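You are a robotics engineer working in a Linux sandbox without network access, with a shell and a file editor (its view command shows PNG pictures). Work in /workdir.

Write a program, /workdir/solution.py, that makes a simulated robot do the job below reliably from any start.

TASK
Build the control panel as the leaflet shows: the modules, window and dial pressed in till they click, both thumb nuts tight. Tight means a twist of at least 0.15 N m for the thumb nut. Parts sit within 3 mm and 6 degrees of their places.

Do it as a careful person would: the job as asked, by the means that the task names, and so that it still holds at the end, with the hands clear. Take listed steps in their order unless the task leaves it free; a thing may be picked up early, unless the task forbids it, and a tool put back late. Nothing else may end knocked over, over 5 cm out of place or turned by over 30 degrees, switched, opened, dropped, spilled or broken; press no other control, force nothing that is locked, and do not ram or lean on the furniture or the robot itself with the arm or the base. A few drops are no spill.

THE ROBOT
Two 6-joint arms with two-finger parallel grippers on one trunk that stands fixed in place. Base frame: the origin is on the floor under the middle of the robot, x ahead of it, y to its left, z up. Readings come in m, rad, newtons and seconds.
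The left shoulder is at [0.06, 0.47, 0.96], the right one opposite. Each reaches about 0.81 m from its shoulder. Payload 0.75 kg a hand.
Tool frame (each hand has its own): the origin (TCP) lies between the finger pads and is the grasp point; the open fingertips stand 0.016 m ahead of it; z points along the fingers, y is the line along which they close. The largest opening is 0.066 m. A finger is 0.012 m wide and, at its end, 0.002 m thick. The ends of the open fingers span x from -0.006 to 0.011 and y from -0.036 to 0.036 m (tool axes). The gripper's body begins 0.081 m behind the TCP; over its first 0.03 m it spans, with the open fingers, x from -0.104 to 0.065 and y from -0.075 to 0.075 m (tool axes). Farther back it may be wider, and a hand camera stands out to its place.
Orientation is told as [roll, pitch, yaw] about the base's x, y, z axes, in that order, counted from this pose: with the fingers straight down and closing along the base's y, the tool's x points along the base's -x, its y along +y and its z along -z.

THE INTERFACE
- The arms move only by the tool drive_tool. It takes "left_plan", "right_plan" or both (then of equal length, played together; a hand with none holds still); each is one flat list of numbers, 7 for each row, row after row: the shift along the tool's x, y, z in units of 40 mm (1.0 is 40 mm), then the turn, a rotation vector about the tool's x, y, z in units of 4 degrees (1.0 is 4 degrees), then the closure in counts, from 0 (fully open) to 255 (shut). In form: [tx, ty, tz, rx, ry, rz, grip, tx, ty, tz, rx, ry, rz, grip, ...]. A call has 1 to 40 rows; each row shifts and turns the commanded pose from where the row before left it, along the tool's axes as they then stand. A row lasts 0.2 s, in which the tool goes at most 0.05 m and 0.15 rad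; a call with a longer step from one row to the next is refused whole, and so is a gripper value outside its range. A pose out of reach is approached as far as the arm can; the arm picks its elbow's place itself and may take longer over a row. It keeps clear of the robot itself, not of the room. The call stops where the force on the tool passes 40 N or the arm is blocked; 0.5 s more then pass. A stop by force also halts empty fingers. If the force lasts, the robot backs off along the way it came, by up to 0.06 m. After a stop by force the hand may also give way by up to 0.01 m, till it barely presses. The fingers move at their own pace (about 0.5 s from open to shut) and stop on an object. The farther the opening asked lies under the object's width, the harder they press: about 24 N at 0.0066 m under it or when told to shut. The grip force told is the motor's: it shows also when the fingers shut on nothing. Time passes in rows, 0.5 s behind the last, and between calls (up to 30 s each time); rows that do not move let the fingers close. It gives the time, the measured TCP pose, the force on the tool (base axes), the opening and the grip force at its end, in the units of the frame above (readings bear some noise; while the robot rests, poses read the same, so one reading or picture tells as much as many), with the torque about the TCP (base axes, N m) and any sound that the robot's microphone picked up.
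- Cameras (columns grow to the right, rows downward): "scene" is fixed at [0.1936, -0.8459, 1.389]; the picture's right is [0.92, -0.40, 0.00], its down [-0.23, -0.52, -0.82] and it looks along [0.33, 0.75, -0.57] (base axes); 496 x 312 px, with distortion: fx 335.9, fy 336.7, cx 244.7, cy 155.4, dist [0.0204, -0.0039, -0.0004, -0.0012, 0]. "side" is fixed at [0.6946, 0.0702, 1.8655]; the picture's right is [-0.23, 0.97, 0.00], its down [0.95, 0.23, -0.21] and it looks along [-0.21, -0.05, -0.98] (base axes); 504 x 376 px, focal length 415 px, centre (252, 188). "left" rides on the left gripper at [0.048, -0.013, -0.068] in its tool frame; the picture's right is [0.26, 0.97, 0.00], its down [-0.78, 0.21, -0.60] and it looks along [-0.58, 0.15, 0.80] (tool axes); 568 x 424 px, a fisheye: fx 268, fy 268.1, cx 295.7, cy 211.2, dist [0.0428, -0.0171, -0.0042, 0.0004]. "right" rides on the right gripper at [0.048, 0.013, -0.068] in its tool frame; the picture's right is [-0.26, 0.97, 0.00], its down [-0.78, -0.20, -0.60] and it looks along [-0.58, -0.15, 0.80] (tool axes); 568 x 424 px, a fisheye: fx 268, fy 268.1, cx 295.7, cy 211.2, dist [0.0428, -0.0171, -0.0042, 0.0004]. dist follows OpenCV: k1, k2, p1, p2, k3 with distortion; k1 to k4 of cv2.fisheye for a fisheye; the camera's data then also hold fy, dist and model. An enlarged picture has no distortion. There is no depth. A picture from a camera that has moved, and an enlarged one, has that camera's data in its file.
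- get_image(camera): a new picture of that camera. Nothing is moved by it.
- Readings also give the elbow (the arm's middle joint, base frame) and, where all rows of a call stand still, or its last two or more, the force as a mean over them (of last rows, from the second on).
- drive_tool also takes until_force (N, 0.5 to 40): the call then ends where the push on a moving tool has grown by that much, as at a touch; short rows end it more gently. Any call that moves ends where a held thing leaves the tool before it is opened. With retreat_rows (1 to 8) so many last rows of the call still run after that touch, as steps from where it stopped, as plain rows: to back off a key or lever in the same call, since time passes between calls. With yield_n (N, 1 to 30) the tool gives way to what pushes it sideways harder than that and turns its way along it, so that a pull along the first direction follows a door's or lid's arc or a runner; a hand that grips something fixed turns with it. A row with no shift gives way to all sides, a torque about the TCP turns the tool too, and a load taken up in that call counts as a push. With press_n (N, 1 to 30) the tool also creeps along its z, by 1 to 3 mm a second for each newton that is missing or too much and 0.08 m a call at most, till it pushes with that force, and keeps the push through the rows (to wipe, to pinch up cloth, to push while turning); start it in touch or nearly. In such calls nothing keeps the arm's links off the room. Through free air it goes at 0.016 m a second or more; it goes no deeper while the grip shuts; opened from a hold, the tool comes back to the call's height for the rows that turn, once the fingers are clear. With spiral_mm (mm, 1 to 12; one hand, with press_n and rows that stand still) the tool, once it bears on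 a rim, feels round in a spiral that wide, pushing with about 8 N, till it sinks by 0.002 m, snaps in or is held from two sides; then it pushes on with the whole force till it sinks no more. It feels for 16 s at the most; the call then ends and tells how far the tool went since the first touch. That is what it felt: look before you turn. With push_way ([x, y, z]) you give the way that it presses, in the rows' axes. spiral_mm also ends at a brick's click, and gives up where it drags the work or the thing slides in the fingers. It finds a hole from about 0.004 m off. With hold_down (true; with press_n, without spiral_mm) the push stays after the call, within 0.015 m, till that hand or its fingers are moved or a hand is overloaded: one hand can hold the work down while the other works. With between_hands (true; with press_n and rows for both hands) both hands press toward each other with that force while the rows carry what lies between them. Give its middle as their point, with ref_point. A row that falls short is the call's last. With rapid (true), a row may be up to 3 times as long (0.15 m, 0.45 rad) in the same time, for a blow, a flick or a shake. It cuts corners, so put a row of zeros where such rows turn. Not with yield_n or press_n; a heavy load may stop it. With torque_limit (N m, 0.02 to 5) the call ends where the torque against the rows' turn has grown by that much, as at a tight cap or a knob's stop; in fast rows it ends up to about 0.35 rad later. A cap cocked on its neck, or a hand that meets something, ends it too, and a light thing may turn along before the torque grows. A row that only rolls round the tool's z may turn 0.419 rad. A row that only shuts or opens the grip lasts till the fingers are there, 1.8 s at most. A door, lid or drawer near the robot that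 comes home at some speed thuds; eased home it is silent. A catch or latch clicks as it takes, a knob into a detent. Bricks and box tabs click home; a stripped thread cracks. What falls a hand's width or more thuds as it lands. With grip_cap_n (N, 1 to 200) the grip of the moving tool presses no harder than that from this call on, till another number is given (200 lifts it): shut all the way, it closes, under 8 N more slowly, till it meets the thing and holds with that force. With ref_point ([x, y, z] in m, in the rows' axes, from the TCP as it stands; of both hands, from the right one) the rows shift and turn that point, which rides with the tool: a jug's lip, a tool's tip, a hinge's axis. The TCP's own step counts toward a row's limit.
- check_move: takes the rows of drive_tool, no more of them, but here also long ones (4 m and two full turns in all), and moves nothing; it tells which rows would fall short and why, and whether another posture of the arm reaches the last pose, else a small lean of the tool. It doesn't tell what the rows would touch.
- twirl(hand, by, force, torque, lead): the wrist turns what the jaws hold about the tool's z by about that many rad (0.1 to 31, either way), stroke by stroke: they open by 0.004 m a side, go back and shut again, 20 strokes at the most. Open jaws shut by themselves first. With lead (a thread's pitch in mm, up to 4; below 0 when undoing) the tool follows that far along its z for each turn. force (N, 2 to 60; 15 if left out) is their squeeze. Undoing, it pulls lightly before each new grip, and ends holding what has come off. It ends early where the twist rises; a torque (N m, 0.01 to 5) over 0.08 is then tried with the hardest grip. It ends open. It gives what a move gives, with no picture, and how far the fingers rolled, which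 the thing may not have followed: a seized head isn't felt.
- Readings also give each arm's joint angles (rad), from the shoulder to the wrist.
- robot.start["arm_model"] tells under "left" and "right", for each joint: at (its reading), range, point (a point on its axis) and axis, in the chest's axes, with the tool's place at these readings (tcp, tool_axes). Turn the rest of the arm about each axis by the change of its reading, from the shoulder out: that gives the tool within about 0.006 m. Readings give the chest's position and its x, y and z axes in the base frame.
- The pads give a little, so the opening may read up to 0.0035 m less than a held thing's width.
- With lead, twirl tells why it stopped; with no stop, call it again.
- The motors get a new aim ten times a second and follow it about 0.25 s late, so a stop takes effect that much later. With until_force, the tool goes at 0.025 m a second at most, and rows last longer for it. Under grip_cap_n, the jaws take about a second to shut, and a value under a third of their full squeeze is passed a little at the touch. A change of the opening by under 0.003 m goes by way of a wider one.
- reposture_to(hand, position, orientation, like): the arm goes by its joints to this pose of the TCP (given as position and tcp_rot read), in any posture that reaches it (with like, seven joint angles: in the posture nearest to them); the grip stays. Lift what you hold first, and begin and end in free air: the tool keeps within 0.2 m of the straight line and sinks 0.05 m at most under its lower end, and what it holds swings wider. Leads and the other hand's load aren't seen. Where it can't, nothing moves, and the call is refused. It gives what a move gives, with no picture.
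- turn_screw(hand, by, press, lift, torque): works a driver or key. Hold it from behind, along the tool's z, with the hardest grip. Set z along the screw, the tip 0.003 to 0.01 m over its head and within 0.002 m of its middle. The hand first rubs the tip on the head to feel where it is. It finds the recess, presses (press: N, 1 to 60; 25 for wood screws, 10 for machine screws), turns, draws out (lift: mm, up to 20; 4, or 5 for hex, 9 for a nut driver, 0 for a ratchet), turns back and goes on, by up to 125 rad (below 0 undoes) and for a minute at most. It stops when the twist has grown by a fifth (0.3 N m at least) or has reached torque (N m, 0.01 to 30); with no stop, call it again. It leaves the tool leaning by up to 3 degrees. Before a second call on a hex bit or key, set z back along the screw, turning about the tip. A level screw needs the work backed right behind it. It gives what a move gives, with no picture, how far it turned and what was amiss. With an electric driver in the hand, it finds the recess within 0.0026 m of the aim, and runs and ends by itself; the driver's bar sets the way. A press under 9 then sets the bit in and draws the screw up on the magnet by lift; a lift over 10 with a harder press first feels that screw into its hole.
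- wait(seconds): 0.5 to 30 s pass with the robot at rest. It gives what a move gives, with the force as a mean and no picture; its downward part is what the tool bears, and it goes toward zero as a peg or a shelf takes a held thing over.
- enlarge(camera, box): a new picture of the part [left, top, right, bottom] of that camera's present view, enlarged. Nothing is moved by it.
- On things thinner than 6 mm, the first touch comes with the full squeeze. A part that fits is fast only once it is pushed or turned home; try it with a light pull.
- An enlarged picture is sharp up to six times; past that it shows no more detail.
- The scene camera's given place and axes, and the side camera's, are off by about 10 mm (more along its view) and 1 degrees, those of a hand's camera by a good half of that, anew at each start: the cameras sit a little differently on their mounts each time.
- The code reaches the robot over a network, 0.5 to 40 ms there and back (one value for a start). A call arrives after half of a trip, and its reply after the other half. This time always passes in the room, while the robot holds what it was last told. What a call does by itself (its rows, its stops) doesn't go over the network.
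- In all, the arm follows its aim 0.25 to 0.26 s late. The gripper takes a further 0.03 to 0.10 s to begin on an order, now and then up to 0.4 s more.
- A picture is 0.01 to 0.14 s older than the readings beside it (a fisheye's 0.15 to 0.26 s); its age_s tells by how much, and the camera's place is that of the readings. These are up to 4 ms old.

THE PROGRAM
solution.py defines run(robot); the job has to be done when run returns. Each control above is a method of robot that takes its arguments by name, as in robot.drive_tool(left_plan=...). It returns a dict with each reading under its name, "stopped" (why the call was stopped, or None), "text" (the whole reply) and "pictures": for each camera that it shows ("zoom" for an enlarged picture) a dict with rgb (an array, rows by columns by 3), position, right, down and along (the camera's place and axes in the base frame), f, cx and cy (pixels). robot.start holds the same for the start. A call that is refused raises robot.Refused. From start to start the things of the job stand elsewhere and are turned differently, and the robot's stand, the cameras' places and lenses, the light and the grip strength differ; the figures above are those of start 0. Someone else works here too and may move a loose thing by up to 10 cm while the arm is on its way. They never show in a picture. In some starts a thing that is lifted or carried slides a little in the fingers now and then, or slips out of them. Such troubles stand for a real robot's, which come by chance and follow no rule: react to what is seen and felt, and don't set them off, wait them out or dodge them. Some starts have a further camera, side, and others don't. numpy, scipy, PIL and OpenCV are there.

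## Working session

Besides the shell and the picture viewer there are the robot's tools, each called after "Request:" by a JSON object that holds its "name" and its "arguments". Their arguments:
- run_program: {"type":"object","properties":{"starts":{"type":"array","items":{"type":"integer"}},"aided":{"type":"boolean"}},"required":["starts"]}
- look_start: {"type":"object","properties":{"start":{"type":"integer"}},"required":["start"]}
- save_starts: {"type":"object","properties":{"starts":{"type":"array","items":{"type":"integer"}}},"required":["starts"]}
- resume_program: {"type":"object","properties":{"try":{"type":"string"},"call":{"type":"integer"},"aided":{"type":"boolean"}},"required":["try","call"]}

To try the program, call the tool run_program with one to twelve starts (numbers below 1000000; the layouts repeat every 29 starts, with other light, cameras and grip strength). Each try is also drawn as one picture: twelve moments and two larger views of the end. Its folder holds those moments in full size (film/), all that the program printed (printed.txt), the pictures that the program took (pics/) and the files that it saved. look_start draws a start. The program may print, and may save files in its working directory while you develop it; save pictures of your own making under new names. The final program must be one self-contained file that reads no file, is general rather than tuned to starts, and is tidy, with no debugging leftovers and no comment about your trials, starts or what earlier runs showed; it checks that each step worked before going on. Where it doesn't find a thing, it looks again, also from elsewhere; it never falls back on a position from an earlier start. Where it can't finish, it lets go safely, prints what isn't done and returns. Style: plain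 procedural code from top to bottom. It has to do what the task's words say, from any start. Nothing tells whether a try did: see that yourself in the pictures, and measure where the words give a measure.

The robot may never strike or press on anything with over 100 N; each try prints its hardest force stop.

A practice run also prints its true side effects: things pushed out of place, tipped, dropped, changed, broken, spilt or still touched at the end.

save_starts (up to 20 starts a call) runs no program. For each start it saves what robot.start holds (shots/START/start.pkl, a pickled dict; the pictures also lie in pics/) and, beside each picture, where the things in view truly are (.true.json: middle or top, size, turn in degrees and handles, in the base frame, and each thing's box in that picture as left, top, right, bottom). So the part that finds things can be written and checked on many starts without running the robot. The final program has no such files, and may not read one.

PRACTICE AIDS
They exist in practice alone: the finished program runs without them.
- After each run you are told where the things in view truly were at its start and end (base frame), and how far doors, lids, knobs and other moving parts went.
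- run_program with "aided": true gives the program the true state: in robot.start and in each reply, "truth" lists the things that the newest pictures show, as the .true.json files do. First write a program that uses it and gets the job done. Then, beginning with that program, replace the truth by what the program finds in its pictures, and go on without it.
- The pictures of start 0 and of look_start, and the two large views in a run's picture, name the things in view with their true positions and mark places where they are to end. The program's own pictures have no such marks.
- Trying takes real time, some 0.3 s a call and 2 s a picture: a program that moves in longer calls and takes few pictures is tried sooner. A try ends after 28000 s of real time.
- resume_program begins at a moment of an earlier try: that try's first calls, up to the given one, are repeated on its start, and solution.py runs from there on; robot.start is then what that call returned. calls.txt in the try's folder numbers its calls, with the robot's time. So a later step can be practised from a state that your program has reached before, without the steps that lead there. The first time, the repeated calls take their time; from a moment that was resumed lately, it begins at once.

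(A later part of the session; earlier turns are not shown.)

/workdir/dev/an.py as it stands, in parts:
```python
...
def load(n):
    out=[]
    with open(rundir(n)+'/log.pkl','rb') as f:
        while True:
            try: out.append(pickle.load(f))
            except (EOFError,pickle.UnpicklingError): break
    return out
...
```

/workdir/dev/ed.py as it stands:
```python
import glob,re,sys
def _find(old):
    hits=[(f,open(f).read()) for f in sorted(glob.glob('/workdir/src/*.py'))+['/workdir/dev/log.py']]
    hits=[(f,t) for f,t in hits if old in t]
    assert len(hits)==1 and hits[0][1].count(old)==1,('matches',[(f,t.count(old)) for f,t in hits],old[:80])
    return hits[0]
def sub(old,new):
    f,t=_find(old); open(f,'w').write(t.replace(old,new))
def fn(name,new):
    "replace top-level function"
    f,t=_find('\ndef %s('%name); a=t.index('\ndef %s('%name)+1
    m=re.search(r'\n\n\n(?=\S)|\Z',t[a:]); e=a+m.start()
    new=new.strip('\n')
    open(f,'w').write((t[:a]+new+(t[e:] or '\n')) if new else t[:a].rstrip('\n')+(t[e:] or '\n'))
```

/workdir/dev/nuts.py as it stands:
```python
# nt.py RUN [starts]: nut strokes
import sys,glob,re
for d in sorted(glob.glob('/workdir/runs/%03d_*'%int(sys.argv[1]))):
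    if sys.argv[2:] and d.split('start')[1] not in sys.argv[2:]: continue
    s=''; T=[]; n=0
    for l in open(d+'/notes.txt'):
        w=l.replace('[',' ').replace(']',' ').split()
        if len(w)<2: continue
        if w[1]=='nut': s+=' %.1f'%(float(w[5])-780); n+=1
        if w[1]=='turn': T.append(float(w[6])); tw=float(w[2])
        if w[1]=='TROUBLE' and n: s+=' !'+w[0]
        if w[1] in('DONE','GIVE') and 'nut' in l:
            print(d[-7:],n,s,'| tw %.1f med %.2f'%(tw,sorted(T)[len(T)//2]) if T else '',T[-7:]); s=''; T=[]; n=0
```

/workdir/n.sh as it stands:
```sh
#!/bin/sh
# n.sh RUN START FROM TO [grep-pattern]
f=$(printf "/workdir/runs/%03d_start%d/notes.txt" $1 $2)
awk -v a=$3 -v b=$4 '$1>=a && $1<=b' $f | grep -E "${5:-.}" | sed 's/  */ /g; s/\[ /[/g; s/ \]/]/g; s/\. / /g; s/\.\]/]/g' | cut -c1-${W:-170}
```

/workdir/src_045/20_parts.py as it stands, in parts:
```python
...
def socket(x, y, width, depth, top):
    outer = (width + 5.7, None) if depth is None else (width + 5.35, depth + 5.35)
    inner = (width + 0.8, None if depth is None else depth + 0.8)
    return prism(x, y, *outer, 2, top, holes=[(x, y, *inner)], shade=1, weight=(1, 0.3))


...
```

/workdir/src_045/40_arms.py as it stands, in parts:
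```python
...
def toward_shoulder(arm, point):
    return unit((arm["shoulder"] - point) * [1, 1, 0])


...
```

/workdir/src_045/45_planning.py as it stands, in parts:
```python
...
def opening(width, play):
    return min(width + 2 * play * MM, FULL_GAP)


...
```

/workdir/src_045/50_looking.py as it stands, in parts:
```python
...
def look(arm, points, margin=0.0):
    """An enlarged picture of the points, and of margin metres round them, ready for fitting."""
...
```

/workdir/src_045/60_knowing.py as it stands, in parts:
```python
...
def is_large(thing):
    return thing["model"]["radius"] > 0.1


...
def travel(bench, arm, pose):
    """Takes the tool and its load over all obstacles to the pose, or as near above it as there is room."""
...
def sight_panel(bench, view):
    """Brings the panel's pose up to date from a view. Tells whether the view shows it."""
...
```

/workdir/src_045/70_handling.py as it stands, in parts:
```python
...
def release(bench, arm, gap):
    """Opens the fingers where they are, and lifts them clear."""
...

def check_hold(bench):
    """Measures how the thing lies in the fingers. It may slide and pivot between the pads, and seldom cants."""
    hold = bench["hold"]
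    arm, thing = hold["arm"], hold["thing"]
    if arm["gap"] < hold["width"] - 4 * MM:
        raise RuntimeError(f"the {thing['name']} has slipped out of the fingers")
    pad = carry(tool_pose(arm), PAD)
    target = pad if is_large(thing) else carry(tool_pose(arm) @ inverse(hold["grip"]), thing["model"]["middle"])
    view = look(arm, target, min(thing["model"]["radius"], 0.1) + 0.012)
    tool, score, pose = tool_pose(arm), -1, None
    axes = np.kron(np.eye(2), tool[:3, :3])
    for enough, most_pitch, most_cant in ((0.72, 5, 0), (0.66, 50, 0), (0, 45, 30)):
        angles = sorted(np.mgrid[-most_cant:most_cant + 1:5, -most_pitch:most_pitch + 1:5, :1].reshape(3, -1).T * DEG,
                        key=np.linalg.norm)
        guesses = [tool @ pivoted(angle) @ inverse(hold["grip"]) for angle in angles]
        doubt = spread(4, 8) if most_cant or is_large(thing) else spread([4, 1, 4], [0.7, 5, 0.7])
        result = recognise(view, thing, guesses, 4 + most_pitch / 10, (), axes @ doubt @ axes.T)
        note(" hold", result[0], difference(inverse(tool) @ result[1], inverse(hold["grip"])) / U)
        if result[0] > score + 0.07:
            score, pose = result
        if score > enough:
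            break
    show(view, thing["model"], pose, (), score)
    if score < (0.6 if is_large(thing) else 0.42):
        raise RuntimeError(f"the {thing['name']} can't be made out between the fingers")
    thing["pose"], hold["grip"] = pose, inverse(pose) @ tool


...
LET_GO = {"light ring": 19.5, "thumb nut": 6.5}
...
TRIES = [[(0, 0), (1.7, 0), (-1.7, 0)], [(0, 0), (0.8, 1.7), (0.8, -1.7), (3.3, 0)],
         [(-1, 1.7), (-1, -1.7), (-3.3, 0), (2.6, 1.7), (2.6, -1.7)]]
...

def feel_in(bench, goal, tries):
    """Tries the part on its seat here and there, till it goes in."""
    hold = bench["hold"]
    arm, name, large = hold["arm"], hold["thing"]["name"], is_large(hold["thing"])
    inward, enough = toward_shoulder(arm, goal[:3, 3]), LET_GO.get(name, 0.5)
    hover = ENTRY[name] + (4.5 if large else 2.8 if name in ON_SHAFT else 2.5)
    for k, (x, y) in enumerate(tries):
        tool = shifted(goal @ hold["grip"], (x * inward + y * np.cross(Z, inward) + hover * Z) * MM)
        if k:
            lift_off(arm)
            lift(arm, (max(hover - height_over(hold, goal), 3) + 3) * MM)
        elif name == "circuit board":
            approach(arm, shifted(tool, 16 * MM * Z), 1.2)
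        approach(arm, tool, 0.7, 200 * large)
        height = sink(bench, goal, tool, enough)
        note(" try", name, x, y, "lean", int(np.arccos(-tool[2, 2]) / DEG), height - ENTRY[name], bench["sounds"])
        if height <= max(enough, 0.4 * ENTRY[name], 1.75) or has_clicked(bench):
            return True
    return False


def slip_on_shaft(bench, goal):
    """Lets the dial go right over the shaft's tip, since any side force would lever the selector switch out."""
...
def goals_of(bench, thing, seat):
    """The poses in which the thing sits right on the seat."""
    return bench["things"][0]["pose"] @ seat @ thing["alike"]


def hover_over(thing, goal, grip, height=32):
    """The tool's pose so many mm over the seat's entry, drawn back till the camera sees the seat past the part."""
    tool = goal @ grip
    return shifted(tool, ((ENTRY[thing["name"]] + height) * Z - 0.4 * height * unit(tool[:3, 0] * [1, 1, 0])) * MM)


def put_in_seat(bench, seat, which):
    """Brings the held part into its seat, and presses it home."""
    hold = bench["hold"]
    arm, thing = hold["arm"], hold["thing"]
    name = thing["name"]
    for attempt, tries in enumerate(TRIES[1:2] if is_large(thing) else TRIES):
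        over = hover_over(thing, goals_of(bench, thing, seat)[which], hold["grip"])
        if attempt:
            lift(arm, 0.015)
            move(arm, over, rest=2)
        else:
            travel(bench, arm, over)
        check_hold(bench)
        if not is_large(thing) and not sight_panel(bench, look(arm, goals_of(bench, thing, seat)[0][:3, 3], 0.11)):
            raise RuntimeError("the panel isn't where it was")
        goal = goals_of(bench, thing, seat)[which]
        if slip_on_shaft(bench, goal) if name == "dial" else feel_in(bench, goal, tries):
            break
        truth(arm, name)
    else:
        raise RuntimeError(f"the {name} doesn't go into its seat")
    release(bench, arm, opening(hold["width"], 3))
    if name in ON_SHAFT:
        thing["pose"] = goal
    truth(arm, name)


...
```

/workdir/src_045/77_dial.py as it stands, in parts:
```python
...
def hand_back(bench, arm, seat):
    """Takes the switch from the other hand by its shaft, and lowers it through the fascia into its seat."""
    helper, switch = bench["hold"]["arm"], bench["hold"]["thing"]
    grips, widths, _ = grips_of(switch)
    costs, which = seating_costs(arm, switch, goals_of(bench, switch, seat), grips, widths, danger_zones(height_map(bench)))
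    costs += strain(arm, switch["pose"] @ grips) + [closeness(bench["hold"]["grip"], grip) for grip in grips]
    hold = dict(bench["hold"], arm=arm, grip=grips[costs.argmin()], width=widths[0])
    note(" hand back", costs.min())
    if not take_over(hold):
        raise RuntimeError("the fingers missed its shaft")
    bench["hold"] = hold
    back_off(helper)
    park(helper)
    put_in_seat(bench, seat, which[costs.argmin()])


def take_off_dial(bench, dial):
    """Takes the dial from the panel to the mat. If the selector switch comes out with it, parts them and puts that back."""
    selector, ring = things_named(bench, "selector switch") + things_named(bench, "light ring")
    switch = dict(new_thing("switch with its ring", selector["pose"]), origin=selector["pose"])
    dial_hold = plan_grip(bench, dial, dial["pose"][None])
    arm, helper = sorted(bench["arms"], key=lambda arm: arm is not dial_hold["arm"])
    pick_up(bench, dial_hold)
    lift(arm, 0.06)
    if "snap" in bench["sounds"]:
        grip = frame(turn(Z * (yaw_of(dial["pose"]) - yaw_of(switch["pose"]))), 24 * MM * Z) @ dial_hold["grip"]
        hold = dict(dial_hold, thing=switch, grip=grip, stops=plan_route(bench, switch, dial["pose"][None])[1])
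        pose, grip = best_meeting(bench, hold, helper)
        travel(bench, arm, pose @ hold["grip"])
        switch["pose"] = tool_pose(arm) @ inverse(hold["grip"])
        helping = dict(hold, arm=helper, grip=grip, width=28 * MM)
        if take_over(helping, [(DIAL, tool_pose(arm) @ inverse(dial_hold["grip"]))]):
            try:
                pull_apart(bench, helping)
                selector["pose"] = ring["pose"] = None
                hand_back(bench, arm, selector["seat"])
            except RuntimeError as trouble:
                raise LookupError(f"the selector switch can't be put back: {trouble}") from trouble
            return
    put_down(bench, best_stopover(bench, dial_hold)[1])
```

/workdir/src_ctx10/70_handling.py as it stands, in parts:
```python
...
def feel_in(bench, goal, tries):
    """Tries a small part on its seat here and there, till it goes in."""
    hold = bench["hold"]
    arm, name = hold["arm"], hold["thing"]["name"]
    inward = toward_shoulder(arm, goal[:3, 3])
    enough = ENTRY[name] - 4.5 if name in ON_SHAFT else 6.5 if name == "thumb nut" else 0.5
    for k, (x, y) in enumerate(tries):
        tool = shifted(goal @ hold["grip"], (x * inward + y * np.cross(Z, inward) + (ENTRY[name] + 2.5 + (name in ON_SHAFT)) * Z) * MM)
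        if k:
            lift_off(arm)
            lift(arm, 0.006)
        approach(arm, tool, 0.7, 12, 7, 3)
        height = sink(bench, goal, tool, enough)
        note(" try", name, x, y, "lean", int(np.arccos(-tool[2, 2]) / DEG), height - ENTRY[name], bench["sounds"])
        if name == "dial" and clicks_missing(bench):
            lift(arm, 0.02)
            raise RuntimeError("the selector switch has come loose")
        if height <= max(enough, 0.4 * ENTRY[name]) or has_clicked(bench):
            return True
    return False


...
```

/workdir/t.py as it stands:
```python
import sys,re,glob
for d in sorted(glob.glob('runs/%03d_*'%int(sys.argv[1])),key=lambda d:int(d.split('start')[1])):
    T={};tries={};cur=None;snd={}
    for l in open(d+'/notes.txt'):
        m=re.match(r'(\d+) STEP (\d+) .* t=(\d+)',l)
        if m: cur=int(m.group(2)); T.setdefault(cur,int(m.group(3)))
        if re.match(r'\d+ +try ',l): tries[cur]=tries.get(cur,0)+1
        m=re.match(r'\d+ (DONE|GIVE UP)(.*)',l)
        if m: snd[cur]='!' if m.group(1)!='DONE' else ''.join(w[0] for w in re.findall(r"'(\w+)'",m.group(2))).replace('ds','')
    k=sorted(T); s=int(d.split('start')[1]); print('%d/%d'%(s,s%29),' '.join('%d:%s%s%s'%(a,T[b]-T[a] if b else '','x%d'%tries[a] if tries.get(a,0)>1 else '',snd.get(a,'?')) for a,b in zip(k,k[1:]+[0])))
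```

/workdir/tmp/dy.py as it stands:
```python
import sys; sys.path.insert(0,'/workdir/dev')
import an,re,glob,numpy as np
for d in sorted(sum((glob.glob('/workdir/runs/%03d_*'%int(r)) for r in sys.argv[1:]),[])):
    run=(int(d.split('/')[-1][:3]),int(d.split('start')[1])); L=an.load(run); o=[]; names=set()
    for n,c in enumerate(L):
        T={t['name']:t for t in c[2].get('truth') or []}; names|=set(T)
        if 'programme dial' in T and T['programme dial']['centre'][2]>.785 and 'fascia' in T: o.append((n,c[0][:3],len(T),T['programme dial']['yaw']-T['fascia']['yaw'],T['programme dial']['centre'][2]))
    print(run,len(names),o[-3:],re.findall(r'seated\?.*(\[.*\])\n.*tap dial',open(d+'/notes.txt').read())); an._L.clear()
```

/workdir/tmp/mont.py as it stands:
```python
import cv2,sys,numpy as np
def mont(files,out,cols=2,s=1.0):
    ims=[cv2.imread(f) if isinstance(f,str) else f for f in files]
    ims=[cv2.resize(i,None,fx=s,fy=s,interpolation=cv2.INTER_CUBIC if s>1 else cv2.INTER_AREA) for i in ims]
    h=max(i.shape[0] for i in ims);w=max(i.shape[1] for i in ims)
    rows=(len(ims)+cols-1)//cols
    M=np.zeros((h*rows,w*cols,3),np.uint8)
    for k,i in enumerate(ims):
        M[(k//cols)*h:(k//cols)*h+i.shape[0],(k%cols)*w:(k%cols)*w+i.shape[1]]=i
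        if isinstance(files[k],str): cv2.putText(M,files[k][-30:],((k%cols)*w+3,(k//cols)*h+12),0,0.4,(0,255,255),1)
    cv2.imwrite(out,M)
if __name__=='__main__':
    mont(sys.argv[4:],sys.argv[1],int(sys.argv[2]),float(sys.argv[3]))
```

```bash
cd /workdir/dev && python3 - <<'E'
from ed import *
sub('''def feel_in(bench, goal, tries):
    """Tries the part on its seat here and there, till it goes in."""''','''def feel_in(bench, goal, tries, enough):
    """Tries the part on its seat here and there, till it goes in, and lowers it to enough mm over the goal."""''')
sub('''    inward, enough = toward_shoulder(arm, goal[:3, 3]), LET_GO.get(name, 0.5)
''','''    inward = toward_shoulder(arm, goal[:3, 3])
''')
sub('''def put_in_seat(bench, seat, which):''','''def take_aim(bench, seat, which):
    """Looks at the held part and past it at the panel. Gives the part's goal."""
    arm, thing = bench["hold"]["arm"], bench["hold"]["thing"]
    check_hold(bench)
    if not is_large(thing) and not sight_panel(bench, look(arm, goals_of(bench, thing, seat)[0][:3, 3], 0.11)):
        raise RuntimeError("the panel isn't where it was")
    return goals_of(bench, thing, seat)[which]


def put_in_seat(bench, seat, which):''')
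sub('''        check_hold(bench)
        if not is_large(thing) and not sight_panel(bench, look(arm, goals_of(bench, thing, seat)[0][:3, 3], 0.11)):
            raise RuntimeError("the panel isn't where it was")
        goal = goals_of(bench, thing, seat)[which]
        if slip_on_shaft(bench, goal) if name == "dial" else feel_in(bench, goal, tries):
''','''        goal = take_aim(bench, seat, which)
        if slip_on_shaft(bench, goal) if name == "dial" else feel_in(bench, goal, tries, LET_GO.get(name, 0.5)):
''')
sub('''    """Takes the switch from the other hand by its shaft, and lowers it through the fascia into its seat."""''','''    """Takes the switch from the other hand by its shaft. Tells which of its goals is the handiest then."""''')
sub('''    put_in_seat(bench, seat, which[costs.argmin()])
''','''    return which[costs.argmin()]


def put_back(bench, selector, which):
    """Lowers the held switch with its ring through the fascia, and then into its socket."""
    hold, seat = bench["hold"], selector["seat"]
    bench["sounds"][:] = ["due"]
    travel(bench, hold["arm"], hover_over(hold["thing"], goals_of(bench, selector, seat)[which], hold["grip"]))
    goal = take_aim(bench, seat, which)
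    for enough in (10, 0.5):
        if not feel_in(bench, goal, sum(TRIES, []), enough):
            raise RuntimeError("it doesn't go into its seat")
        hold["thing"] = selector
    release(bench, hold["arm"], opening(hold["width"], 3))
''')
sub('''                hand_back(bench, arm, selector["seat"])
''','''                put_back(bench, selector, hand_back(bench, arm, selector["seat"]))
''')
E
cd /workdir; for r in 35 38 39; do python3 t.py $r | grep -o " 13:[0-9x]*" | tr -d '\n'; echo; done; grep -n "STEP 13\|STEP 14" runs/045_start256/notes.txt; awk '/STEP 13/{f=1} /STEP 14/{f=0} f' runs/045_start256/notes.txt | cut -c1-100 | head -90
```

```text
 13:44 13:32 13:35 13:36 13:48 13:95x4 13:36 13:36 13:34 13:60 13:75x4 13:42
 13:47x2 13:86x4 13:70 13:42 13:41 13:35 13:108x4 13:59x4 13:71 13:40 13:76x4 13:62x4
 13:209x13 13:60 13:42 13:46 13:48 13:48 13:40 13:34 13:83x4 13:50 13:34
478:707 STEP 13 light ring 0 call 707 t=993 cpu=136
602:858 STEP 13 light ring 1 call 858 t=1137 cpu=138
607:862 STEP 14 fascia 0 call 862 t=1139 cpu=138
629:893 STEP 14 fascia 1 call 893 t=1190 cpu=140
707 STEP 13 light ring 0 call 707 t=993 cpu=136
711  examine light ring left 0.83 [ 1.2 0.5 -2.1] tilt 0.90 foot -2.05
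711  plan left 2.46 lean 20.02 width 40.00 stretch 556.33
714  hover 0.88 [ 0.4 0.9 -0.1 0. -0.1 -0. ]
715   approach [-0.3 -0. -1.4] 0.02 [ -4. -11. -1. 1. -7. -5.]
716   approach [-0.1 -0.2 -0.3] 0.02 [-4. -9. -3. 1. -5. -3.]
717  gap 38.20 40.00
719  hold 0.80 [ 0.7 0. 1.8 -0. 0.1 0. ]
719  seat cost 0.96 detour 5.06
722  hold 0.80 [ 0.1 -0. -0. 0. 0.1 -0. ]
723  panel 0.78 [-0.3 -1.4 -0.8 -0.2 0.3 -0. ]
724   approach [ 0.3 -0.2 -1.4] 0.23 [ -5. -11. 3. 3. -13. -1.]
725   approach [ 0.3 -0.6 1.6] 0.20 [ -5. -13. 1. 5. -12. 1.]
727   approach [ 0.3 -0.4 -0.9] 0.13 [ 2. -9. -6. 3. -2. -2.]
728   down 0 [-0.8 1.2 0.4]
729   down 0 [ 0.1 -0.8 1.4]
730   down 0 [-0.3 -0.5 -0.8]
731   down 0 [-0.2 -0.6 -0.9]
732   down 0 [ 0. -0.7 -0.9]
732  try light ring 0 0 lean 20 -0.88 []
735   approach [ 0.2 0.5 -1.2] -0.02 [ 5. -23. -4. -3. -1. 5.]
736   down 0 [-1.1 1.1 3.9]
737   down 0 [-1.2 1.2 3.6]
738   down 0 [-1.2 0.9 3.1]
739   down 0 [-0.8 0.5 3.1]
740   down 0 [-1.4 1.3 1.3]
741   down 0 [-1.2 1. 1.3]
741  try light ring 1.70 0 lean 20 1.27 []
744   approach [ 2.7 -1.3 2.6] 0.03 [ -7. -11. -10. 3. -7. -6.]
746   approach [ 0.7 0.1 -0.2] 0.17 [ -6. -7. -14. 1. 7. -1.]
747   down 0 [ 0.8 -0.8 1.8]
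748   down 0 [ 0.2 -0.2 -1.3]
749   down 0 [ 0.3 -0.1 -1.5]
750   down 0 [ 0.4 -0.2 -1.5]
751   down 0 [ 1. -0.4 -1.3]
751  try light ring -1.70 0 lean 20 -1.25 []
754  hold 0.81 [ 0. -0.1 -0. 0. 0.1 -0. ]
755  panel 0.82 [-0. 0.1 -0.5 -0.2 0.2 -0.1]
756   approach [ 0.9 -0.8 1.2] 0.21 [ -4. -9. -11. -1. 2. 2.]
757   approach [ 1.3 -1.8 2.4] 0.27 [ -4. -11. -8. 1. -12. 5.]
759   approach [ 1.6 -0.4 0.9] 0.22 [ 5. -13. -3. -2. -10. 2.]
760   approach [-0.5 0.8 0.7] 0.26 [ 4. -13. -4. -3. -4. 7.]
761   down 0 [-0. -0. -0.9]
762   down 0 [-0.1 0.3 -1.1]
763   down 0 [ 0.1 0. -1.1]
764   down 0 [ 0.2 -0.1 -1.2]
764  try light ring 0 0 lean 20 -1.19 []
767   approach [-1.5 1.2 -3.3] 0.09 [ 6. -15. -5. -2. -2. 7.]
768   approach [-1. 1.4 -3. ] 0.17 [ 4. -11. -6. 0. 4. 8.]
769   approach [ 1.3 -0.3 -0. ] 0.14 [ 4. -11. -4. -1. -4. 9.]
770   approach [-0.3 -0.1 -0.4] -0.29 [ 4. -10. -5. 0. -3. 4.]
771   down 0 [-1.5 -0.5 1.7]
772   down 0 [-1.9 -0. 0.2]
773   down 0 [-1.9 -0. 0.2]
774   down 0 [-1. -0.9 -0.3]
775   down 0 [-0.6 -1.3 -0.4]
775  try light ring 0.80 1.70 lean 20 -0.39 []
778   approach [ 1.6 -0.8 1.7] 0.16 [ -6. -11. -8. 2. -4. -2.]
780   approach [-0.4 0.4 -0.9] 0.01 [ -6. -10. -4. 6. 1. -7.]
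781   down 0 [0.9 1.5 3. ]
782   down 0 [-0. 2.5 0.2]
783   down 0 [ 0. 2.2 -0.2]
784   down 0 [ 0.9 0.9 -1.2]
785   down 0 [ 1. 0.8 -1.3]
786   down 0 [ 1. 0.7 -1.4]
786  try light ring 0.80 -1.70 lean 20 -1.44 []
789   approach [ 0.2 0.2 -0.8] 0.10 [ 6. -31. -3. -3. -3. 8.]
790   down 0 [-2.7 2. 3.6]
791   down 0 [-2.5 1.8 3.7]
792   down 0 [-2.6 1.5 3.6]
793   down 0 [-2.3 1.5 2.7]
794   down 0 [-2.9 2.2 2.6]
795   down 0 [-1. 2.1 3.2]
795  try light ring 3.30 0 lean 20 3.15 []
798  hold 0.81 [-0. -0. 0.1 0. -0. -0. ]
799  panel 0.82 [-0.1 0.4 -0.6 -0.3 0.3 0. ]
800   approach [ 0.7 -0. 0.7] 0.17 [ -6. -13. -1. 4. -6. -3.]
801   down 0 [-1.5 -1.6 0.5]
802   down 0 [ 0.1 -2.1 0.5]
803   down 0 [ 0.4 -2.1 0.2]
804   down 0 [ 1.2 -2.3 -0.1]
804  try light ring -1 1.70 lean 20 -0.08 []
807   approach [ 0. 0.9 -1.8] 0.20 [-6. -9. -5. 2. -1. -2.]
808   approach [ 1.4 -1. 2.6] 0.15 [ -6. -11. -7. 1. -5. 1.]
810   approach [-0.3 0.2 -2.1] 0.04 [-6. -8. -5. 6. -0. -6.]
811   approach [ 2.3 -1.1 3.2] 0.14 [ -5. -11. -8. -4. -7. 1.]
813   approach [ 0.6 -0.5 -0.8] 0.13 [ -1. -11. -5. -2. -7. 4.]
814   down 0 [0.9 1.4 1.1]
815   down 0 [3.3 0.5 0.4]
816   down 0 [3.2 0.1 0.4]
```

```bash
cd /workdir; W=120 ./n.sh 45 232 85 300 | grep -v "down \|^ " | head -120
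```

```text
85 examine circuit board right 0.93 [0.1 -0.2 0.2] tilt 0.18 foot 8.77
85 plan right 2.26 lean 20.06 width 19.70 stretch 487.29
87 astray [24.4 25.7 8.4 -0 0.2 0.1]
90 panel 0.81 [-0.2 -0.1 -0.1 -0 0.1 0.1]
93 hover 0.86 [-0.1 -0.2 -0.4 0 0 0.1]
94 approach [0.2 0.5 -0.1] -0.04 [-6 -6 -10 6 6 -6]
95 gap 18.10 19.70
97 hold 0.84 [0.7 -0.7 0.5 0 2.7 2.3]
97 seat cost 1.55 detour 5.55
99 astray [0.5 4.4 7.7 0.9 -0.9 0.2]
102 hold 0.80 [0.3 0.1 0.1 -0.2 0.6 0.4]
103 approach [3.5 2.6 8.2] -0.25 [-5 -17 -20 0 2 2]
105 approach [-1.4 1 -0] -0.20 [-2 -10 -13 -0 6 5]
106 approach [0.8 0.9 2] 0.06 [-3 -12 -13 4 1 -0]
108 approach [-1.8 -0 -4.7] -0.03 [8 -28 -2 -1 -4 0]
109 approach [-1.1 -0.4 -4.3] -0.15 [6 -24 2 7 -7 -2]
110 approach [0.3 -1 -2] 0.09 [5 -17 -5 4 1 -4]
111 approach [-2.3 -1.3 -8.2] -0.23 [4 1 -4 6 3 -1]
112 approach [-2.3 -1.3 -8.3] -0.23 [4 7 -1 9 9 3]
113 approach [-2.4 -1.3 -8.3] -0.35 [5 10 8 9 7 9]
113 TROUBLE something is in the way
121 STEP 0 circuit board 1 call 121 t=194 cpu=61
124 examine circuit board right 0.93 [0.5 -1.9 0] tilt 0.20 foot 8.55
124 plan right 3.56 lean 20.12 width 19.70 stretch 464.76
127 panel 0.68 [0.1 -2 -0 -0 0 0.1]
127 panel 0.68 [0.1 -2 -0 -0 0 0.1]
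130 hover 0.91 [0.3 0.3 -0.1 -0.1 0.2 0.2]
131 approach [0.8 1.6 0.8] -0.05 [-3 -9 -4 -0 -8 -1]
132 approach [-0.7 0.6 0.5] 0.01 [-4 -8 -5 11 -7 -9]
133 gap 17.90 19.70
135 hold 0.92 [-0.4 -3.2 3.2 0.9 -5.3 -5.1]
135 seat cost 2.29 detour 6.08
137 astray [2.3 5.5 6 0.7 -0.5 0.1]
140 hold 0.91 [-0.1 -0.2 0.2 0.2 -0.3 -0.2]
141 approach [0.7 0.6 1.3] 0.09 [4 -9 -12 5 6 -6]
142 approach [-0 0.2 0.4] 0.11 [-6 -12 -1 8 -4 -11]
151 try circuit board 0 0 lean 25 -22.58 []
154 STEP 0 circuit board 2 call 154 t=234 cpu=64
157 examine circuit board right 0.93 [-0.9 -0.2 0.3] tilt 0.20 foot 6.79
157 seated? [1.5 -1.5 -0.7 -0.1 0.2 0.1]
157 DONE circuit board []
157 STEP 1 selector switch 0 call 157 t=240 cpu=64
157 slide panel left 1.26 -0.14 [-35 -18 0] [-19 -17 0 0 0 6.7]
161 panel 0.86 [-0.4 0.3 0.7 -0 0.2 -0.3]
162 approach [0.1 0.3 -0.7] -0.29 [-6 -13 2 4 -8 -12]
163 gap 4.90 6.00
174 panel 0.89 [0.8 0.3 -0.4 0.1 0 0.2]
174 slid panel [-11.8 11.2 0] [-12.8 -28.8 -0.3 0 0.1 4.7]
174 slide panel left 0.64 -0.14 [-30 -0 0] [-16.8 1.2 0 -0 -0 5.5]
177 panel 0.93 [1 -1 1.1 0 -0 -0.1]
178 approach [-0.7 0.5 -0.7] 0.02 [5 -17 11 1 -11 -3]
179 gap 4.80 6.00
186 panel 0.92 [-1.8 1.5 -0.4 0.1 -0 0]
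186 slid panel [-28.3 2.1 -0] [-0.1 -2.5 -0 0 0.1 0.4]
189 examine selector switch left 0.90 [1.9 -0.3 -2.1] tilt 0.17 foot 0.49
189 plan left 1.73 lean 19.88 width 28.00 stretch 471.16
192 hover 0.78 [-0.8 0.7 0.3 -0 0 -0.2]
193 approach [1.2 0.8 -1.2] -0.08 [-7 -4 -9 -1 1 -5]
194 approach [-0.3 0.3 -0.8] 0.06 [-7 -3 -9 -5 2 -0]
195 gap 26.50 28.00
197 hold 0.85 [-0.4 0 0.6 0.3 1 -0.6]
197 seat cost 1.15 detour 5.07
200 hold 0.86 [0.2 -0 -0.4 0 0.2 0.1]
201 panel 0.87 [1.5 -0.2 0.5 -0.1 0.1 -0.1]
202 approach [2 -1.9 2.2] 0.21 [-5 -11 -10 4 -7 -2]
204 approach [1.1 -1.2 2.2] 0.32 [-5 -15 -6 4 -9 -1]
206 approach [-2 -0.3 -0.8] -0.21 [-1 -13 -2 5 2 -6]
207 approach [0.2 -0.5 2] 0.09 [-2 -16 -0 9 1 -7]
209 approach [-1.2 0 -1.7] -0.16 [5 -12 -1 6 -2 -8]
210 approach [1.8 -0.8 2.5] 0.33 [5 -16 0 5 -10 -4]
218 TEXT heard: snap
218 try selector switch 0 0 lean 21 -3.27 ['due', 'snap']
221 STEP 1 selector switch 1 call 221 t=321 cpu=68
221 DONE selector switch ['due', 'snap']
221 STEP 2 display 0 call 221 t=321 cpu=68
224 examine display left 0.94 [1.3 0.2 -1.4] tilt 1.26 foot -2.14
224 TROUBLE there is no way to grip the display
224 STEP 2 display 1 call 224 t=325 cpu=69
227 examine display left 0.92 [-0.2 -0.1 0.4] tilt 1.09 foot -1.66
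227 TROUBLE there is no way to grip the display
227 STEP 2 display 2 call 227 t=328 cpu=69
230 examine display left 0.92 [-0 -0.2 -0.2] tilt 1.04 foot -1.82
230 TROUBLE there is no way to grip the display
230 STEP 2 display 3 call 230 t=331 cpu=70
233 examine display left 0.92 [0.3 -0.1 0.2] tilt 1.13 foot -1.72
233 TROUBLE there is no way to grip the display
233 STEP 2 display 4 call 233 t=334 cpu=71
233 slide panel right 0.31 0.14 [-10 -45 0] [-3.5 -44.3 0 -0 0 -2.7]
237 panel 0.87 [-1.1 -0.2 -1.2 0.1 -0 -0.2]
238 approach [-0.3 0.2 0.6] 0.04 [5 -12 -4 -1 1 3]
239 gap 5.00 6.00
250 panel 0.94 [-1.4 -0.2 -0.4 0.1 0.1 1.1]
250 slid panel [-24 -20.3 0] [11.6 -24.5 1 -0.1 0.1 1.1]
254 examine display left 0.94 [-0.3 0.1 -0.1] tilt 1.22 foot -1.87
254 plan left 6.48 lean 6.22 width 30.00 stretch 419.50
257 hover 0.90 [-0.2 1.1 1.8 2.1 0.7 0.1]
258 approach [-1.2 0.8 -1.1] -0.07 [6 -7 0 -4 -1 5]
259 approach [0.5 -0.5 0.6] -0.17 [6 -8 -1 -2 -2 1]
260 gap 28.90 30.00
262 hold 0.86 [-1.2 -0.1 -1.8 0.6 -0.3 0.2]
262 seat cost 1000.00 detour 6.42
265 hold 0.87 [0.1 -0.1 -0.1 0.3 0.1 -0]
270 STEP 2 display 5 call 270 t=387 cpu=73
273 examine display left 0.90 [-0.6 0.9 -1.6] tilt 0.78 foot -0.92
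273 plan right 3.15 lean 20.14 width 30.00 stretch 575.98
277 hover 0.91 [0.6 0.8 0.6 2.2 -2.6 -0.2]
278 approach [0 1.3 0.5] 0.10 [-4 -10 -7 5 -2 -6]
279 approach [-0.9 0.5 0.8] -0.06 [-3 -11 -4 8 -3 -5]
280 gap 29.30 30.00
282 hold 0.86 [1 0 -1.6 0.3 0.3 0.7]
282 seat cost 1.46 detour 6.25
285 hold 0.89 [-0 -0.1 0.1 0.3 -0 0]
286 panel 0.86 [0.2 0.8 -1.2 0.5 0.2 -0]
287 approach [-0.7 0.5 0.4] 0.03 [6 -15 4 3 -6 -5]
288 approach [-0.2 0.4 3] 0.14 [5 -16 -3 7 4 -6]
290 approach [2.4 0.8 1.4] -0.20 [-7 -9 -21 5 1 -2]
292 approach [-0.5 -0.1 -2] -0.08 [-5 -7 -11 3 4 -1]
293 approach [-0.6 -0 -1.1] 0.03 [-5 -4 -11 4 6 -1]
298 TEXT heard: snap
298 try display 0 0 lean 20 -3.72 ['due', 'snap']
```

```bash
cd /workdir; grep -c astray runs/045_*/notes.txt runs/039_*/notes.txt | tr '\n' ' '; echo; grep -H astray runs/045_*/notes.txt | cut -c10-90 | head -30; python3 - <<'E'
import sys; sys.path.insert(0,'dev')
from an import *
L=load((45,232))
for n in range(83,90):
    nm,kw,r,_=L[n]
    if 'right_position' in r: print(n,nm,len(kw.get('right_plan',[]))//7,r['right_position'],r['right_ft_force'],r['right_joint angles'],r['right_elbow'],r['stopped'])
E
```

```text
runs/045_start232/notes.txt:3 runs/045_start234/notes.txt:2 runs/045_start236/notes.txt:6 runs/045_start238/notes.txt:1 runs/045_start241/notes.txt:4 runs/045_start243/notes.txt:8 runs/045_start245/notes.txt:2 runs/045_start247/notes.txt:3 runs/045_start250/notes.txt:8 runs/045_start253/notes.txt:1 runs/045_start256/notes.txt:2 runs/045_start259/notes.txt:1 runs/039_start174/notes.txt:2 runs/039_start175/notes.txt:7 runs/039_start177/notes.txt:0 runs/039_start185/notes.txt:2 runs/039_start198/notes.txt:4 runs/039_start200/notes.txt:2 runs/039_start202/notes.txt:8 runs/039_start206/notes.txt:0 runs/039_start214/notes.txt:5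 runs/039_start227/notes.txt:2 runs/039_start229/notes.txt:4 runs/039_start231/notes.txt:1 
start232/notes.txt:87  astray [24.4 25.7 8.4 -0. 0.2 0.1]
start232/notes.txt:99  astray [ 0.5 4.4 7.7 0.9 -0.9 0.2]
start232/notes.txt:137  astray [ 2.3 5.5 6. 0.7 -0.5 0.1]
start234/notes.txt:105  astray [33.2 26.5 9.8 0. -0.1 0. ]
start234/notes.txt:117  astray [ 4.9 1.6 6.5 0.7 -0.9 -0.6]
start236/notes.txt:87  astray [16.5 20.3 5.8 0.2 -0. 0.4]
start236/notes.txt:106  astray [19.3 19.8 8.1 0.2 0.3 0.3]
start236/notes.txt:118  astray [ 2.7 6.9 5.9 0.9 -0.7 0.2]
start236/notes.txt:797  astray [22.3 15.5 5.8 -0.2 0.4 0. ]
start236/notes.txt:883  astray [ 5. 3. 7.5 0.7 -0.5 -0.2]
start236/notes.txt:1093  astray [ 0.6 -15.4 -0.2 0.1 0.3 -0.2]
start238/notes.txt:87  astray [16. 20.8 7.5 -0.1 -0. 0.4]
start241/notes.txt:173  astray [ 5.8 -4.2 4.5 -0.8 -0.2 0.4]
start241/notes.txt:344  astray [ 5.6 2.4 6.5 0.7 -0.8 -0.2]
start241/notes.txt:666  astray [20.7 19.7 11.3 -0.3 0.2 -0.3]
start241/notes.txt:678  astray [ 4.8 -1.1 7.2 0.7 -0.5 -0.6]
start243/notes.txt:87  astray [23.7 23.5 6.3 0.1 -0.1 0.1]
start243/notes.txt:100  astray [ 1.4 5.8 7. 0.7 -0.4 0.1]
start243/notes.txt:168  astray [ 4.6 -1.4 7.3 -0.2 -0.3 0.3]
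start243/notes.txt:216  astray [-6.8 4.1 -1.4 -0.2 0.1 0.5]
start243/notes.txt:334  astray [ 1. -3.1 7.5 -0.5 -0.5 -0.2]
start243/notes.txt:444  astray [ 6.1 -3. 7. -0.7 -0.3 0.5]
start243/notes.txt:527  astray [ 6. -4.6 3.8 -0.6 -0.4 0.1]
start243/notes.txt:759  astray [ 5.7 3.8 5.2 0.8 -0.5 -0.3]
start245/notes.txt:87  astray [10.8 15.7 5. 0.1 0.1 0.4]
start245/notes.txt:231  astray [ 1.3 -2.6 7.5 -0.6 -0.5 -0.3]
start247/notes.txt:87  astray [14.5 15.7 5.4 -0. 0.1 0.1]
start247/notes.txt:99  astray [ 3.1 2.8 7.5 0.6 -0.6 0.2]
start247/notes.txt:1190  astray [ -1.2 -16.7 -1.8 0. 0.2 -0.1]
start250/notes.txt:87  astray [11.8 14.4 0.8 -0.5 0.7 0.4]
83 reposture_to 0 [0.4671, -0.0763, 0.857] [6.5, 8.1, -4.0] [0.77, 0.6, 0.0, 1.431, -0.002, 0.703, 0.087] [0.2164, -0.3165, 1.1746] None
84 drive_tool 8 [0.4081, -0.053, 0.9303] [-11.1, -13.5, -3.0] [0.874, 0.716, 0.0, 0.915, 0.002, 1.503, 0.091] [0.2124, -0.2849, 1.1449] None
86 reposture_to 0 [0.4079, -0.0528, 0.9288] [6.1, 6.5, 2.5] [0.874, 0.716, 0.0, 0.92, 0.002, 1.496, 0.091] [0.2124, -0.2849, 1.1449] None
87 drive_tool 8 [0.5352, -0.0333, 0.8998] [-6.3, -4.8, -0.3] [0.71, 1.009, 0.0, 0.496, 0.11, 1.332, -0.271] [0.2777, -0.2865, 1.0681] None
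88 reposture_to 0 [0.5351, -0.0334, 0.8998] [-15.4, -13.1, -2.2] [0.71, 1.011, 0.0, 0.492, 0.11, 1.335, -0.271] [0.2777, -0.2865, 1.0681] None
89 drive_tool 3 [0.5301, -0.0311, 0.8994] [0.7, -1.7, -2.1] [0.719, 1.009, 0.0, 0.494, 0.108, 1.344, -0.264] [0.2731, -0.2824, 1.0687] None
```

```bash
cd /workdir; cat tmp/ap.py | head -30; python3 tmp/ap.py 38 39 45 2>&1 | tail -12; python3 dev/nuts.py 45 | cut -c1-160 | tail -30; (cd dev; python3 dy.py 45 | cut -c1-150 | tail -14)
```

```text
import sys; sys.path.insert(0,'/workdir/dev')
import an,re,glob,numpy as np
np.set_printoptions(precision=1,suppress=True,linewidth=200)
R=[];F=[];S=[];N=[]
for d in sorted(glob.glob('/workdir/runs/03[89]_*')):
    run=(int(d.split('/')[-1][:3]),int(d.split('start')[1])); L=an.load(run); A=[]
    for l in open(d+'/notes.txt'):
        w=l.split()
        if len(w)>1 and w[1]=='approach': A.append((int(w[0]),np.array(re.findall(r'\[(.*?)\]',l)[0].split(),float)))
        elif A and 'TEXT' not in l:
            F.append(A[0][1]); N.append(len(A)); k=0
            for (n,m),(n2,m2) in zip(A,A[1:]):
                if n2==n+2 and L[n+1][0]=='drive_tool':
                    h=[k for k in L[n+1][1] if 'plan' in k][0][:-5]; z=[L[i][2][h+'_position'][2]*1e3 for i in(n,n+1,n+2)]
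                    R.append((run[1],k,m[2],m[2]-(z[1]-z[0]),m2[2],np.hypot(*m2[:2]))); k+=1
                else: S.append((m[2],m2[2],np.hypot(*m[:2]),np.hypot(*m2[:2]))); k=0
            A=[]
    an._L.clear()
R,F,S=map(np.array,(R,F,S)); P=[1,10,50,90,99]
print('n',len(N),np.bincount(N)); print('first z',np.percentile(F[:,2],P),'xy',np.percentile(np.hypot(*F[:,:2].T),P))
print('steer z',len(S),np.percentile(S[:,1],P),'xy',np.percentile(S[:,3],P))
for lo,hi in((-9,-2),(-2,-1),(-1,0),(0,2)):
    s=S[(S[:,0]>lo)&(S[:,0]<=hi)]; print('  from',lo,hi,len(s),np.percentile(s[:,1],P),np.percentile(s[:,3],P))
for k in(0,1,2):
    r=R[np.minimum(R[:,1],2)==k]; print('raise',k,len(r),'before',np.percentile(r[:,2],P),'raised',np.percentile(r[:,3],P),'after',np.percentile(r[:,4],P),'xy',np.percentile(r[:,5],P))
print(R[R[:,0]==202][-14:,2:5].T)
first z [-2.3 -1.4 -0.5  1.2  3.7] xy [0.1 0.4 0.9 1.9 3.1]
steer z 1341 [-2.  -0.4  0.9  2.8  4.4] xy [0.1 0.3 0.9 1.8 3.1]
  from -9 -2 91 [-4.2 -1.9  0.   2.2  4.5] [0.1 0.3 0.9 2.2 3.2]
  from -2 -1 377 [-1.6 -0.7  0.7  2.3  4.3] [0.1 0.3 0.8 1.8 3.2]
  from -1 0 414 [-1.  -0.2  0.7  2.5  4. ] [0.1 0.3 0.9 1.8 2.8]
  from 0 2 453 [-0.   0.5  1.4  3.1  4.4] [0.1 0.3 0.9 1.7 2.5]
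raise 0 594 before [1.3 1.5 2.2 3.6 5.6] raised [-3.2 -1.4  0.5  2.2  3.6] after [-3.2 -1.6  0.6  3.2  4.9] xy [0.1 0.5 1.2 2.6 4.4]
raise 1 197 before [-3.2  1.4  2.4  4.   5.7] raised [-3.7 -1.4  0.8  3.2  4.5] after [-2.5 -1.   1.5  4.3  7.5] xy [0.3 0.5 1.4 2.6 4. ]
raise 2 155 before [-2.   1.7  3.   5.2  7.5] raised [-4.  -1.4  1.2  3.4  4.8] after [-3.5 -1.1  2.   5.3  7. ] xy [0.2 0.5 1.6 3.3 5.1]
[[ 2.9  4.4  2.8  2.1  3.1  3.   2.7  2.7  2.6  2.   3.8  3.6  2.7  3.8]
 [ 2.6  0.1  0.1  0.4 -0.7  2.9  2.2  0.9 -0.   1.6  3.3  1.4  1.2  3.2]
 [ 4.4 -0.9  2.1  3.1  3.   2.7  2.7  2.6  2.   3.8  3.6  2.7  3.8  4.6]]
tart232 8  7.6 6.6 5.8 4.7 3.8 3.2 2.3 1.4 | tw 2.7 med 0.16 [0.14, 0.16, 0.17, 0.24, 0.36, 0.43, 0.33]
tart232 7  6.1 5.0 4.2 3.4 2.3 1.5 0.6 | tw -1.5 med 0.14 [0.11, 0.15, 0.14, 0.22, 0.33, 0.43, 0.45]
tart234 7  9.3 8.2 7.2 6.9 6.2 4.8 4.2 | tw -2.4 med 0.14 [0.16, 0.12, 0.2, 0.24, 0.38, 0.35, 0.46]
tart234 7  9.1 8.2 7.3 6.5 5.7 4.7 3.7 | tw -2.7 med 0.15 [0.09, 0.17, 0.26, 0.31, 0.4, 0.45, 0.51]
tart236 8  6.7 6.0 5.2 4.1 3.2 2.4 1.5 0.8 | tw 2.3 med 0.15 [0.18, 0.17, 0.15, 0.09, 0.29, 0.4, 0.34]
tart236 9  6.5 5.6 4.8 3.7 3.1 2.3 1.0 0.8 0.5 | tw 2.0 med 0.17 [0.25, 0.16, 0.24, 0.27, 0.4, 0.4, 0.37]
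tart238 7  6.2 5.6 4.8 3.8 2.8 1.8 1.0 | tw -2.6 med 0.12 [0.1, 0.16, 0.2, 0.23, 0.38, 0.4, 0.32]
tart238 8  6.9 6.3 5.5 4.4 3.6 2.8 1.8 1.2 | tw 2.2 med 0.12 [0.24, 0.18, 0.08, 0.03, 0.2, 0.3, 0.44]
tart241 7  4.2 3.3 2.2 1.4 0.6 -0.4 -1.2 | tw -2.4 med 0.12 [0.1, 0.13, 0.22, 0.21, 0.33, 0.37, 0.31]
tart241 7  3.6 2.4 1.8 0.8 -0.2 -1.0 -1.7 | tw -2.5 med 0.16 [0.14, 0.21, 0.18, 0.16, 0.34, 0.44, 0.51]
tart243 7  10.5 9.5 8.6 8.0 7.0 6.2 5.7 | tw -2.8 med 0.14 [0.2, 0.25, 0.14, 0.18, 0.41, 0.38, 0.43]
tart243 8  10.2 9.4 8.6 7.7 6.7 5.9 5.1 4.2 | tw 2.4 med 0.13 [0.04, 0.11, 0.21, 0.22, 0.36, 0.34, 0.33]
tart245 8  8.6 7.7 6.9 6.0 5.1 4.3 3.4 2.6 | tw 2.5 med 0.13 [0.3, 0.24, 0.12, 0.12, 0.35, 0.34, 0.47]
tart245 8  8.1 6.8 6.0 5.1 4.5 3.7 2.4 1.8 | tw 2.6 med 0.14 [0.25, 0.21, 0.21, 0.16, 0.16, 0.45, 0.35]
tart247 7  9.3 8.4 7.4 6.7 5.8 4.8 4.1 | tw -2.5 med 0.14 [0.07, 0.15, 0.15, 0.19, 0.35, 0.44, 0.4]
tart247 8  8.5 7.9 7.1 6.4 5.4 4.5 3.4 2.9 | tw 2.6 med 0.16 [0.38, 0.23, 0.16, 0.13, 0.18, 0.54, 0.56]
tart250 7  7.8 6.8 5.7 5.0 4.0 3.2 2.3 | tw -2.2 med 0.14 [0.17, 0.17, 0.19, 0.28, 0.37, 0.46, 0.37]
tart250 7  8.7 7.9 7.1 6.1 5.2 4.4 3.7 | tw -2.4 med 0.14 [0.14, 0.16, 0.21, 0.27, 0.37, 0.4, 0.38]
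tart253 7  8.8 7.9 6.9 6.0 5.1 4.4 3.3 | tw -2.2 med 0.14 [0.12, 0.13, 0.23, 0.25, 0.33, 0.38, 0.41]
tart253 8  8.0 7.2 6.6 5.5 4.6 3.6 2.7 2.0 | tw 2.5 med 0.11 [0.25, 0.31, 0.43, 0.3, 0.02, 0.16, 0.32]
tart256 7  4.5 3.4 2.7 1.7 1.1 0.1 -0.6 | tw -2.4 med 0.13 [0.1, 0.13, 0.16, 0.24, 0.33, 0.36, 0.38]
tart256 7  5.6 4.5 3.4 2.9 2.1 1.0 0.1 | tw -2.6 med 0.12 [0.12, 0.12, 0.15, 0.28, 0.45, 0.37, 0.37]
tart259 7  8.1 7.3 6.3 5.5 4.4 3.4 2.8 | tw -2.6 med 0.15 [0.15, 0.22, 0.27, 0.22, 0.34, 0.41, 0.41]
tart259 7  7.7 7.1 6.1 5.1 4.3 3.6 2.5 | tw -2.5 med 0.09 [0.15, 0.11, 0.16, 0.16, 0.29, 0.45, 0.36]
232 0.3 | 0.2/-9.1 F0.1/-5.7 0.3/-9.2 0.1/-7.3*
234 0.3 | 0.0/-1.9 -0.2/-5.1 -0.0/3.4 F-0.3/0.7 0.1/-2.1 -0.0/-1.3* 0.1/-3.3*
236 0.4 | -0.3/-0.3 -0.7/-2.3 F-0.3/-1.6 -0.8/-0.5 -1.7/1.5* F-1.4/1.3* -1.7/-0.7*
238 0.3 | -0.3/-0.9 -0.4/0.5 F-0.4/2.8 0.0/-0.3 0.1/-2.0* -0.1/-5.2* 0.2/-1.8*
241 1. | -0.7/3.6 -0.8/1.9 F-0.3/2.8 -0.1/5.7 -0.4/2.6* -0.1/2.3* -0.3/3.6*
243 0.3 | 0.0/2.4 F-0.0/2.8 -0.2/5.4 -0.0/3.4* -0.0/1.0* -0.0/2.1* 17.3/-18.6*
245 0.4 | -0.1/1.2 F-0.6/3.1 -0.8/2.0 -0.6/2.9* -0.4/-0.1* F72.7/32.7*
247 0.2 | 0.3/-4.3 0.2/-4.1 F0.2/-4.2 0.5/-6.8 0.5/-6.7* 0.1/-8.1* 0.7/-7.8*
250 2.3 | F2.5/-3.7 -113.5/158.2*
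253 0.7 | 0.1/5.2 0.0/-0.4 F0.2/2.0 -0.0/3.7 0.0/3.6* 0.2/1.2* 0.1/3.6*
256 2.3 | 2.3/6.5 F2.3/6.6 2.2/7.1 2.0/6.6* 2.2/3.8* 2.4/4.9*
259 1.4 | 1.6/6.6 F1.1/7.0 1.6/5.6 1.5/0.5* 1.4/3.2* F-0.2/2.7* -0.4/3.5*/workdir/dev/dy.py:6: RuntimeWarning: invalid value encountered in divide
  red,green,_=np.log(sample(v['smooth'],px)[0]+20).T; r=red-green-np.median(red-green); w=np.clip(r/r.max(),.35,.55)-.35
/workdir/dev/dy.py:6: RuntimeWarning: divide by zero encountered in divide
  red,green,_=np.log(sample(v['smooth'],px)[0]+20).T; r=red-green-np.median(red-green); w=np.clip(r/r.max(),.35,.55)-.35
```

```bash
cd /workdir; for s in 232 234 236 238 241 243 245 247 250 253 256 259; do echo -n "$s: "; awk '/STEP 17/{f=1} /STEP 18/{f=0} f' runs/045_start$s/notes.txt | awk '/STEP 17/{printf "|"} /X forced/{printf " XX "} /X recovered/{printf " OK "} /heard/{printf "%s%s ",$4,$5} /seated/{printf "seat(%s) ",$0} / tap /{printf "tap "} /TROUBLE/{printf "TR "} /meeting/{printf "meet "} / try /{printf "try "} /set down/{printf "down "}' | sed -E 's/seat\([0-9]+ +seated\? /(/g; s/  +/ /g'; echo; done
```

```text
232: |down ||([-0.5 -2. 1.2] [0. 0.2 0.3]) tap snap XX pop meet pop down try tap tap 
234: ||([0.3 0.6 0.8] [0.2 0.1 0.3]) tap snap XX pop meet pop down try tap tap 
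236: |down ||([ 0.1 -0.4 1.5] [0.2 0. 0.4]) tap snap XX pop meet pop down snap try OK ||([-0.2 0.3 1.5] [0.1 0.7 1.7]) tap snap 
238: ||([0.2 0.9 0.8] [0. 0.1 0.3]) tap snap XX pop meet pop down snap try OK ||([-0.6 1.2 1. ] [0.7 0.4 1.2]) tap snap 
241: |down ||([0.4 0.6 1.7] [0. 0.2 1. ]) tap snap XX pop meet pop down try tap tap snap OK ||([0.7 1. 2. ] [0.1 0.3 0.4]) tap snap 
243: |down ||([-0.2 0.8 1.1] [0.2 0.7 0.3]) tap snap XX pop meet pop down snap try OK ||([ 2.9 -3. 6.8] [22.7 19. 1.4]) down down ||([-1.2 0.7 1.6] [0. 0.1 0.6]) tap snap 
245: ||([0.2 0.8 1.2] [0.4 0.7 4.5]) pop down tap snap |([-1.3 0.3 1.1] [0.1 0.6 0.4]) tap snap XX pop meet pop down try tap tap 
247: ||([ 0.1 -2.3 1.5] [6.7 0.4 0.2]) tap snap XX pop meet pop down snap try OK ||([-0.9 -0.7 1.2] [0.4 0.3 2. ]) tap snap 
250: |down ||([-0.8 -1.6 2. ] [0.2 0. 2.3]) tap snap XX pop meet pop down try tap tap 
253: |down |pop TR down |tap snap |([-1.3 -0.2 1.5] [1.3 0.6 0.7]) tap snap XX pop meet pop down try tap snap OK ||([-0.8 -0.8 1.8] [1. 0.9 0.4]) tap snap 
256: |down ||([-1. 0.9 1.5] [0.1 0.3 2.3]) tap snap XX pop meet pop down try tap tap 
259: |down ||([0.2 1. 0.7] [0.6 0.6 1.4]) tap snap XX pop meet pop down snap try OK ||([0.4 0.9 0.6] [1. 0.7 0.2]) tap snap 
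```

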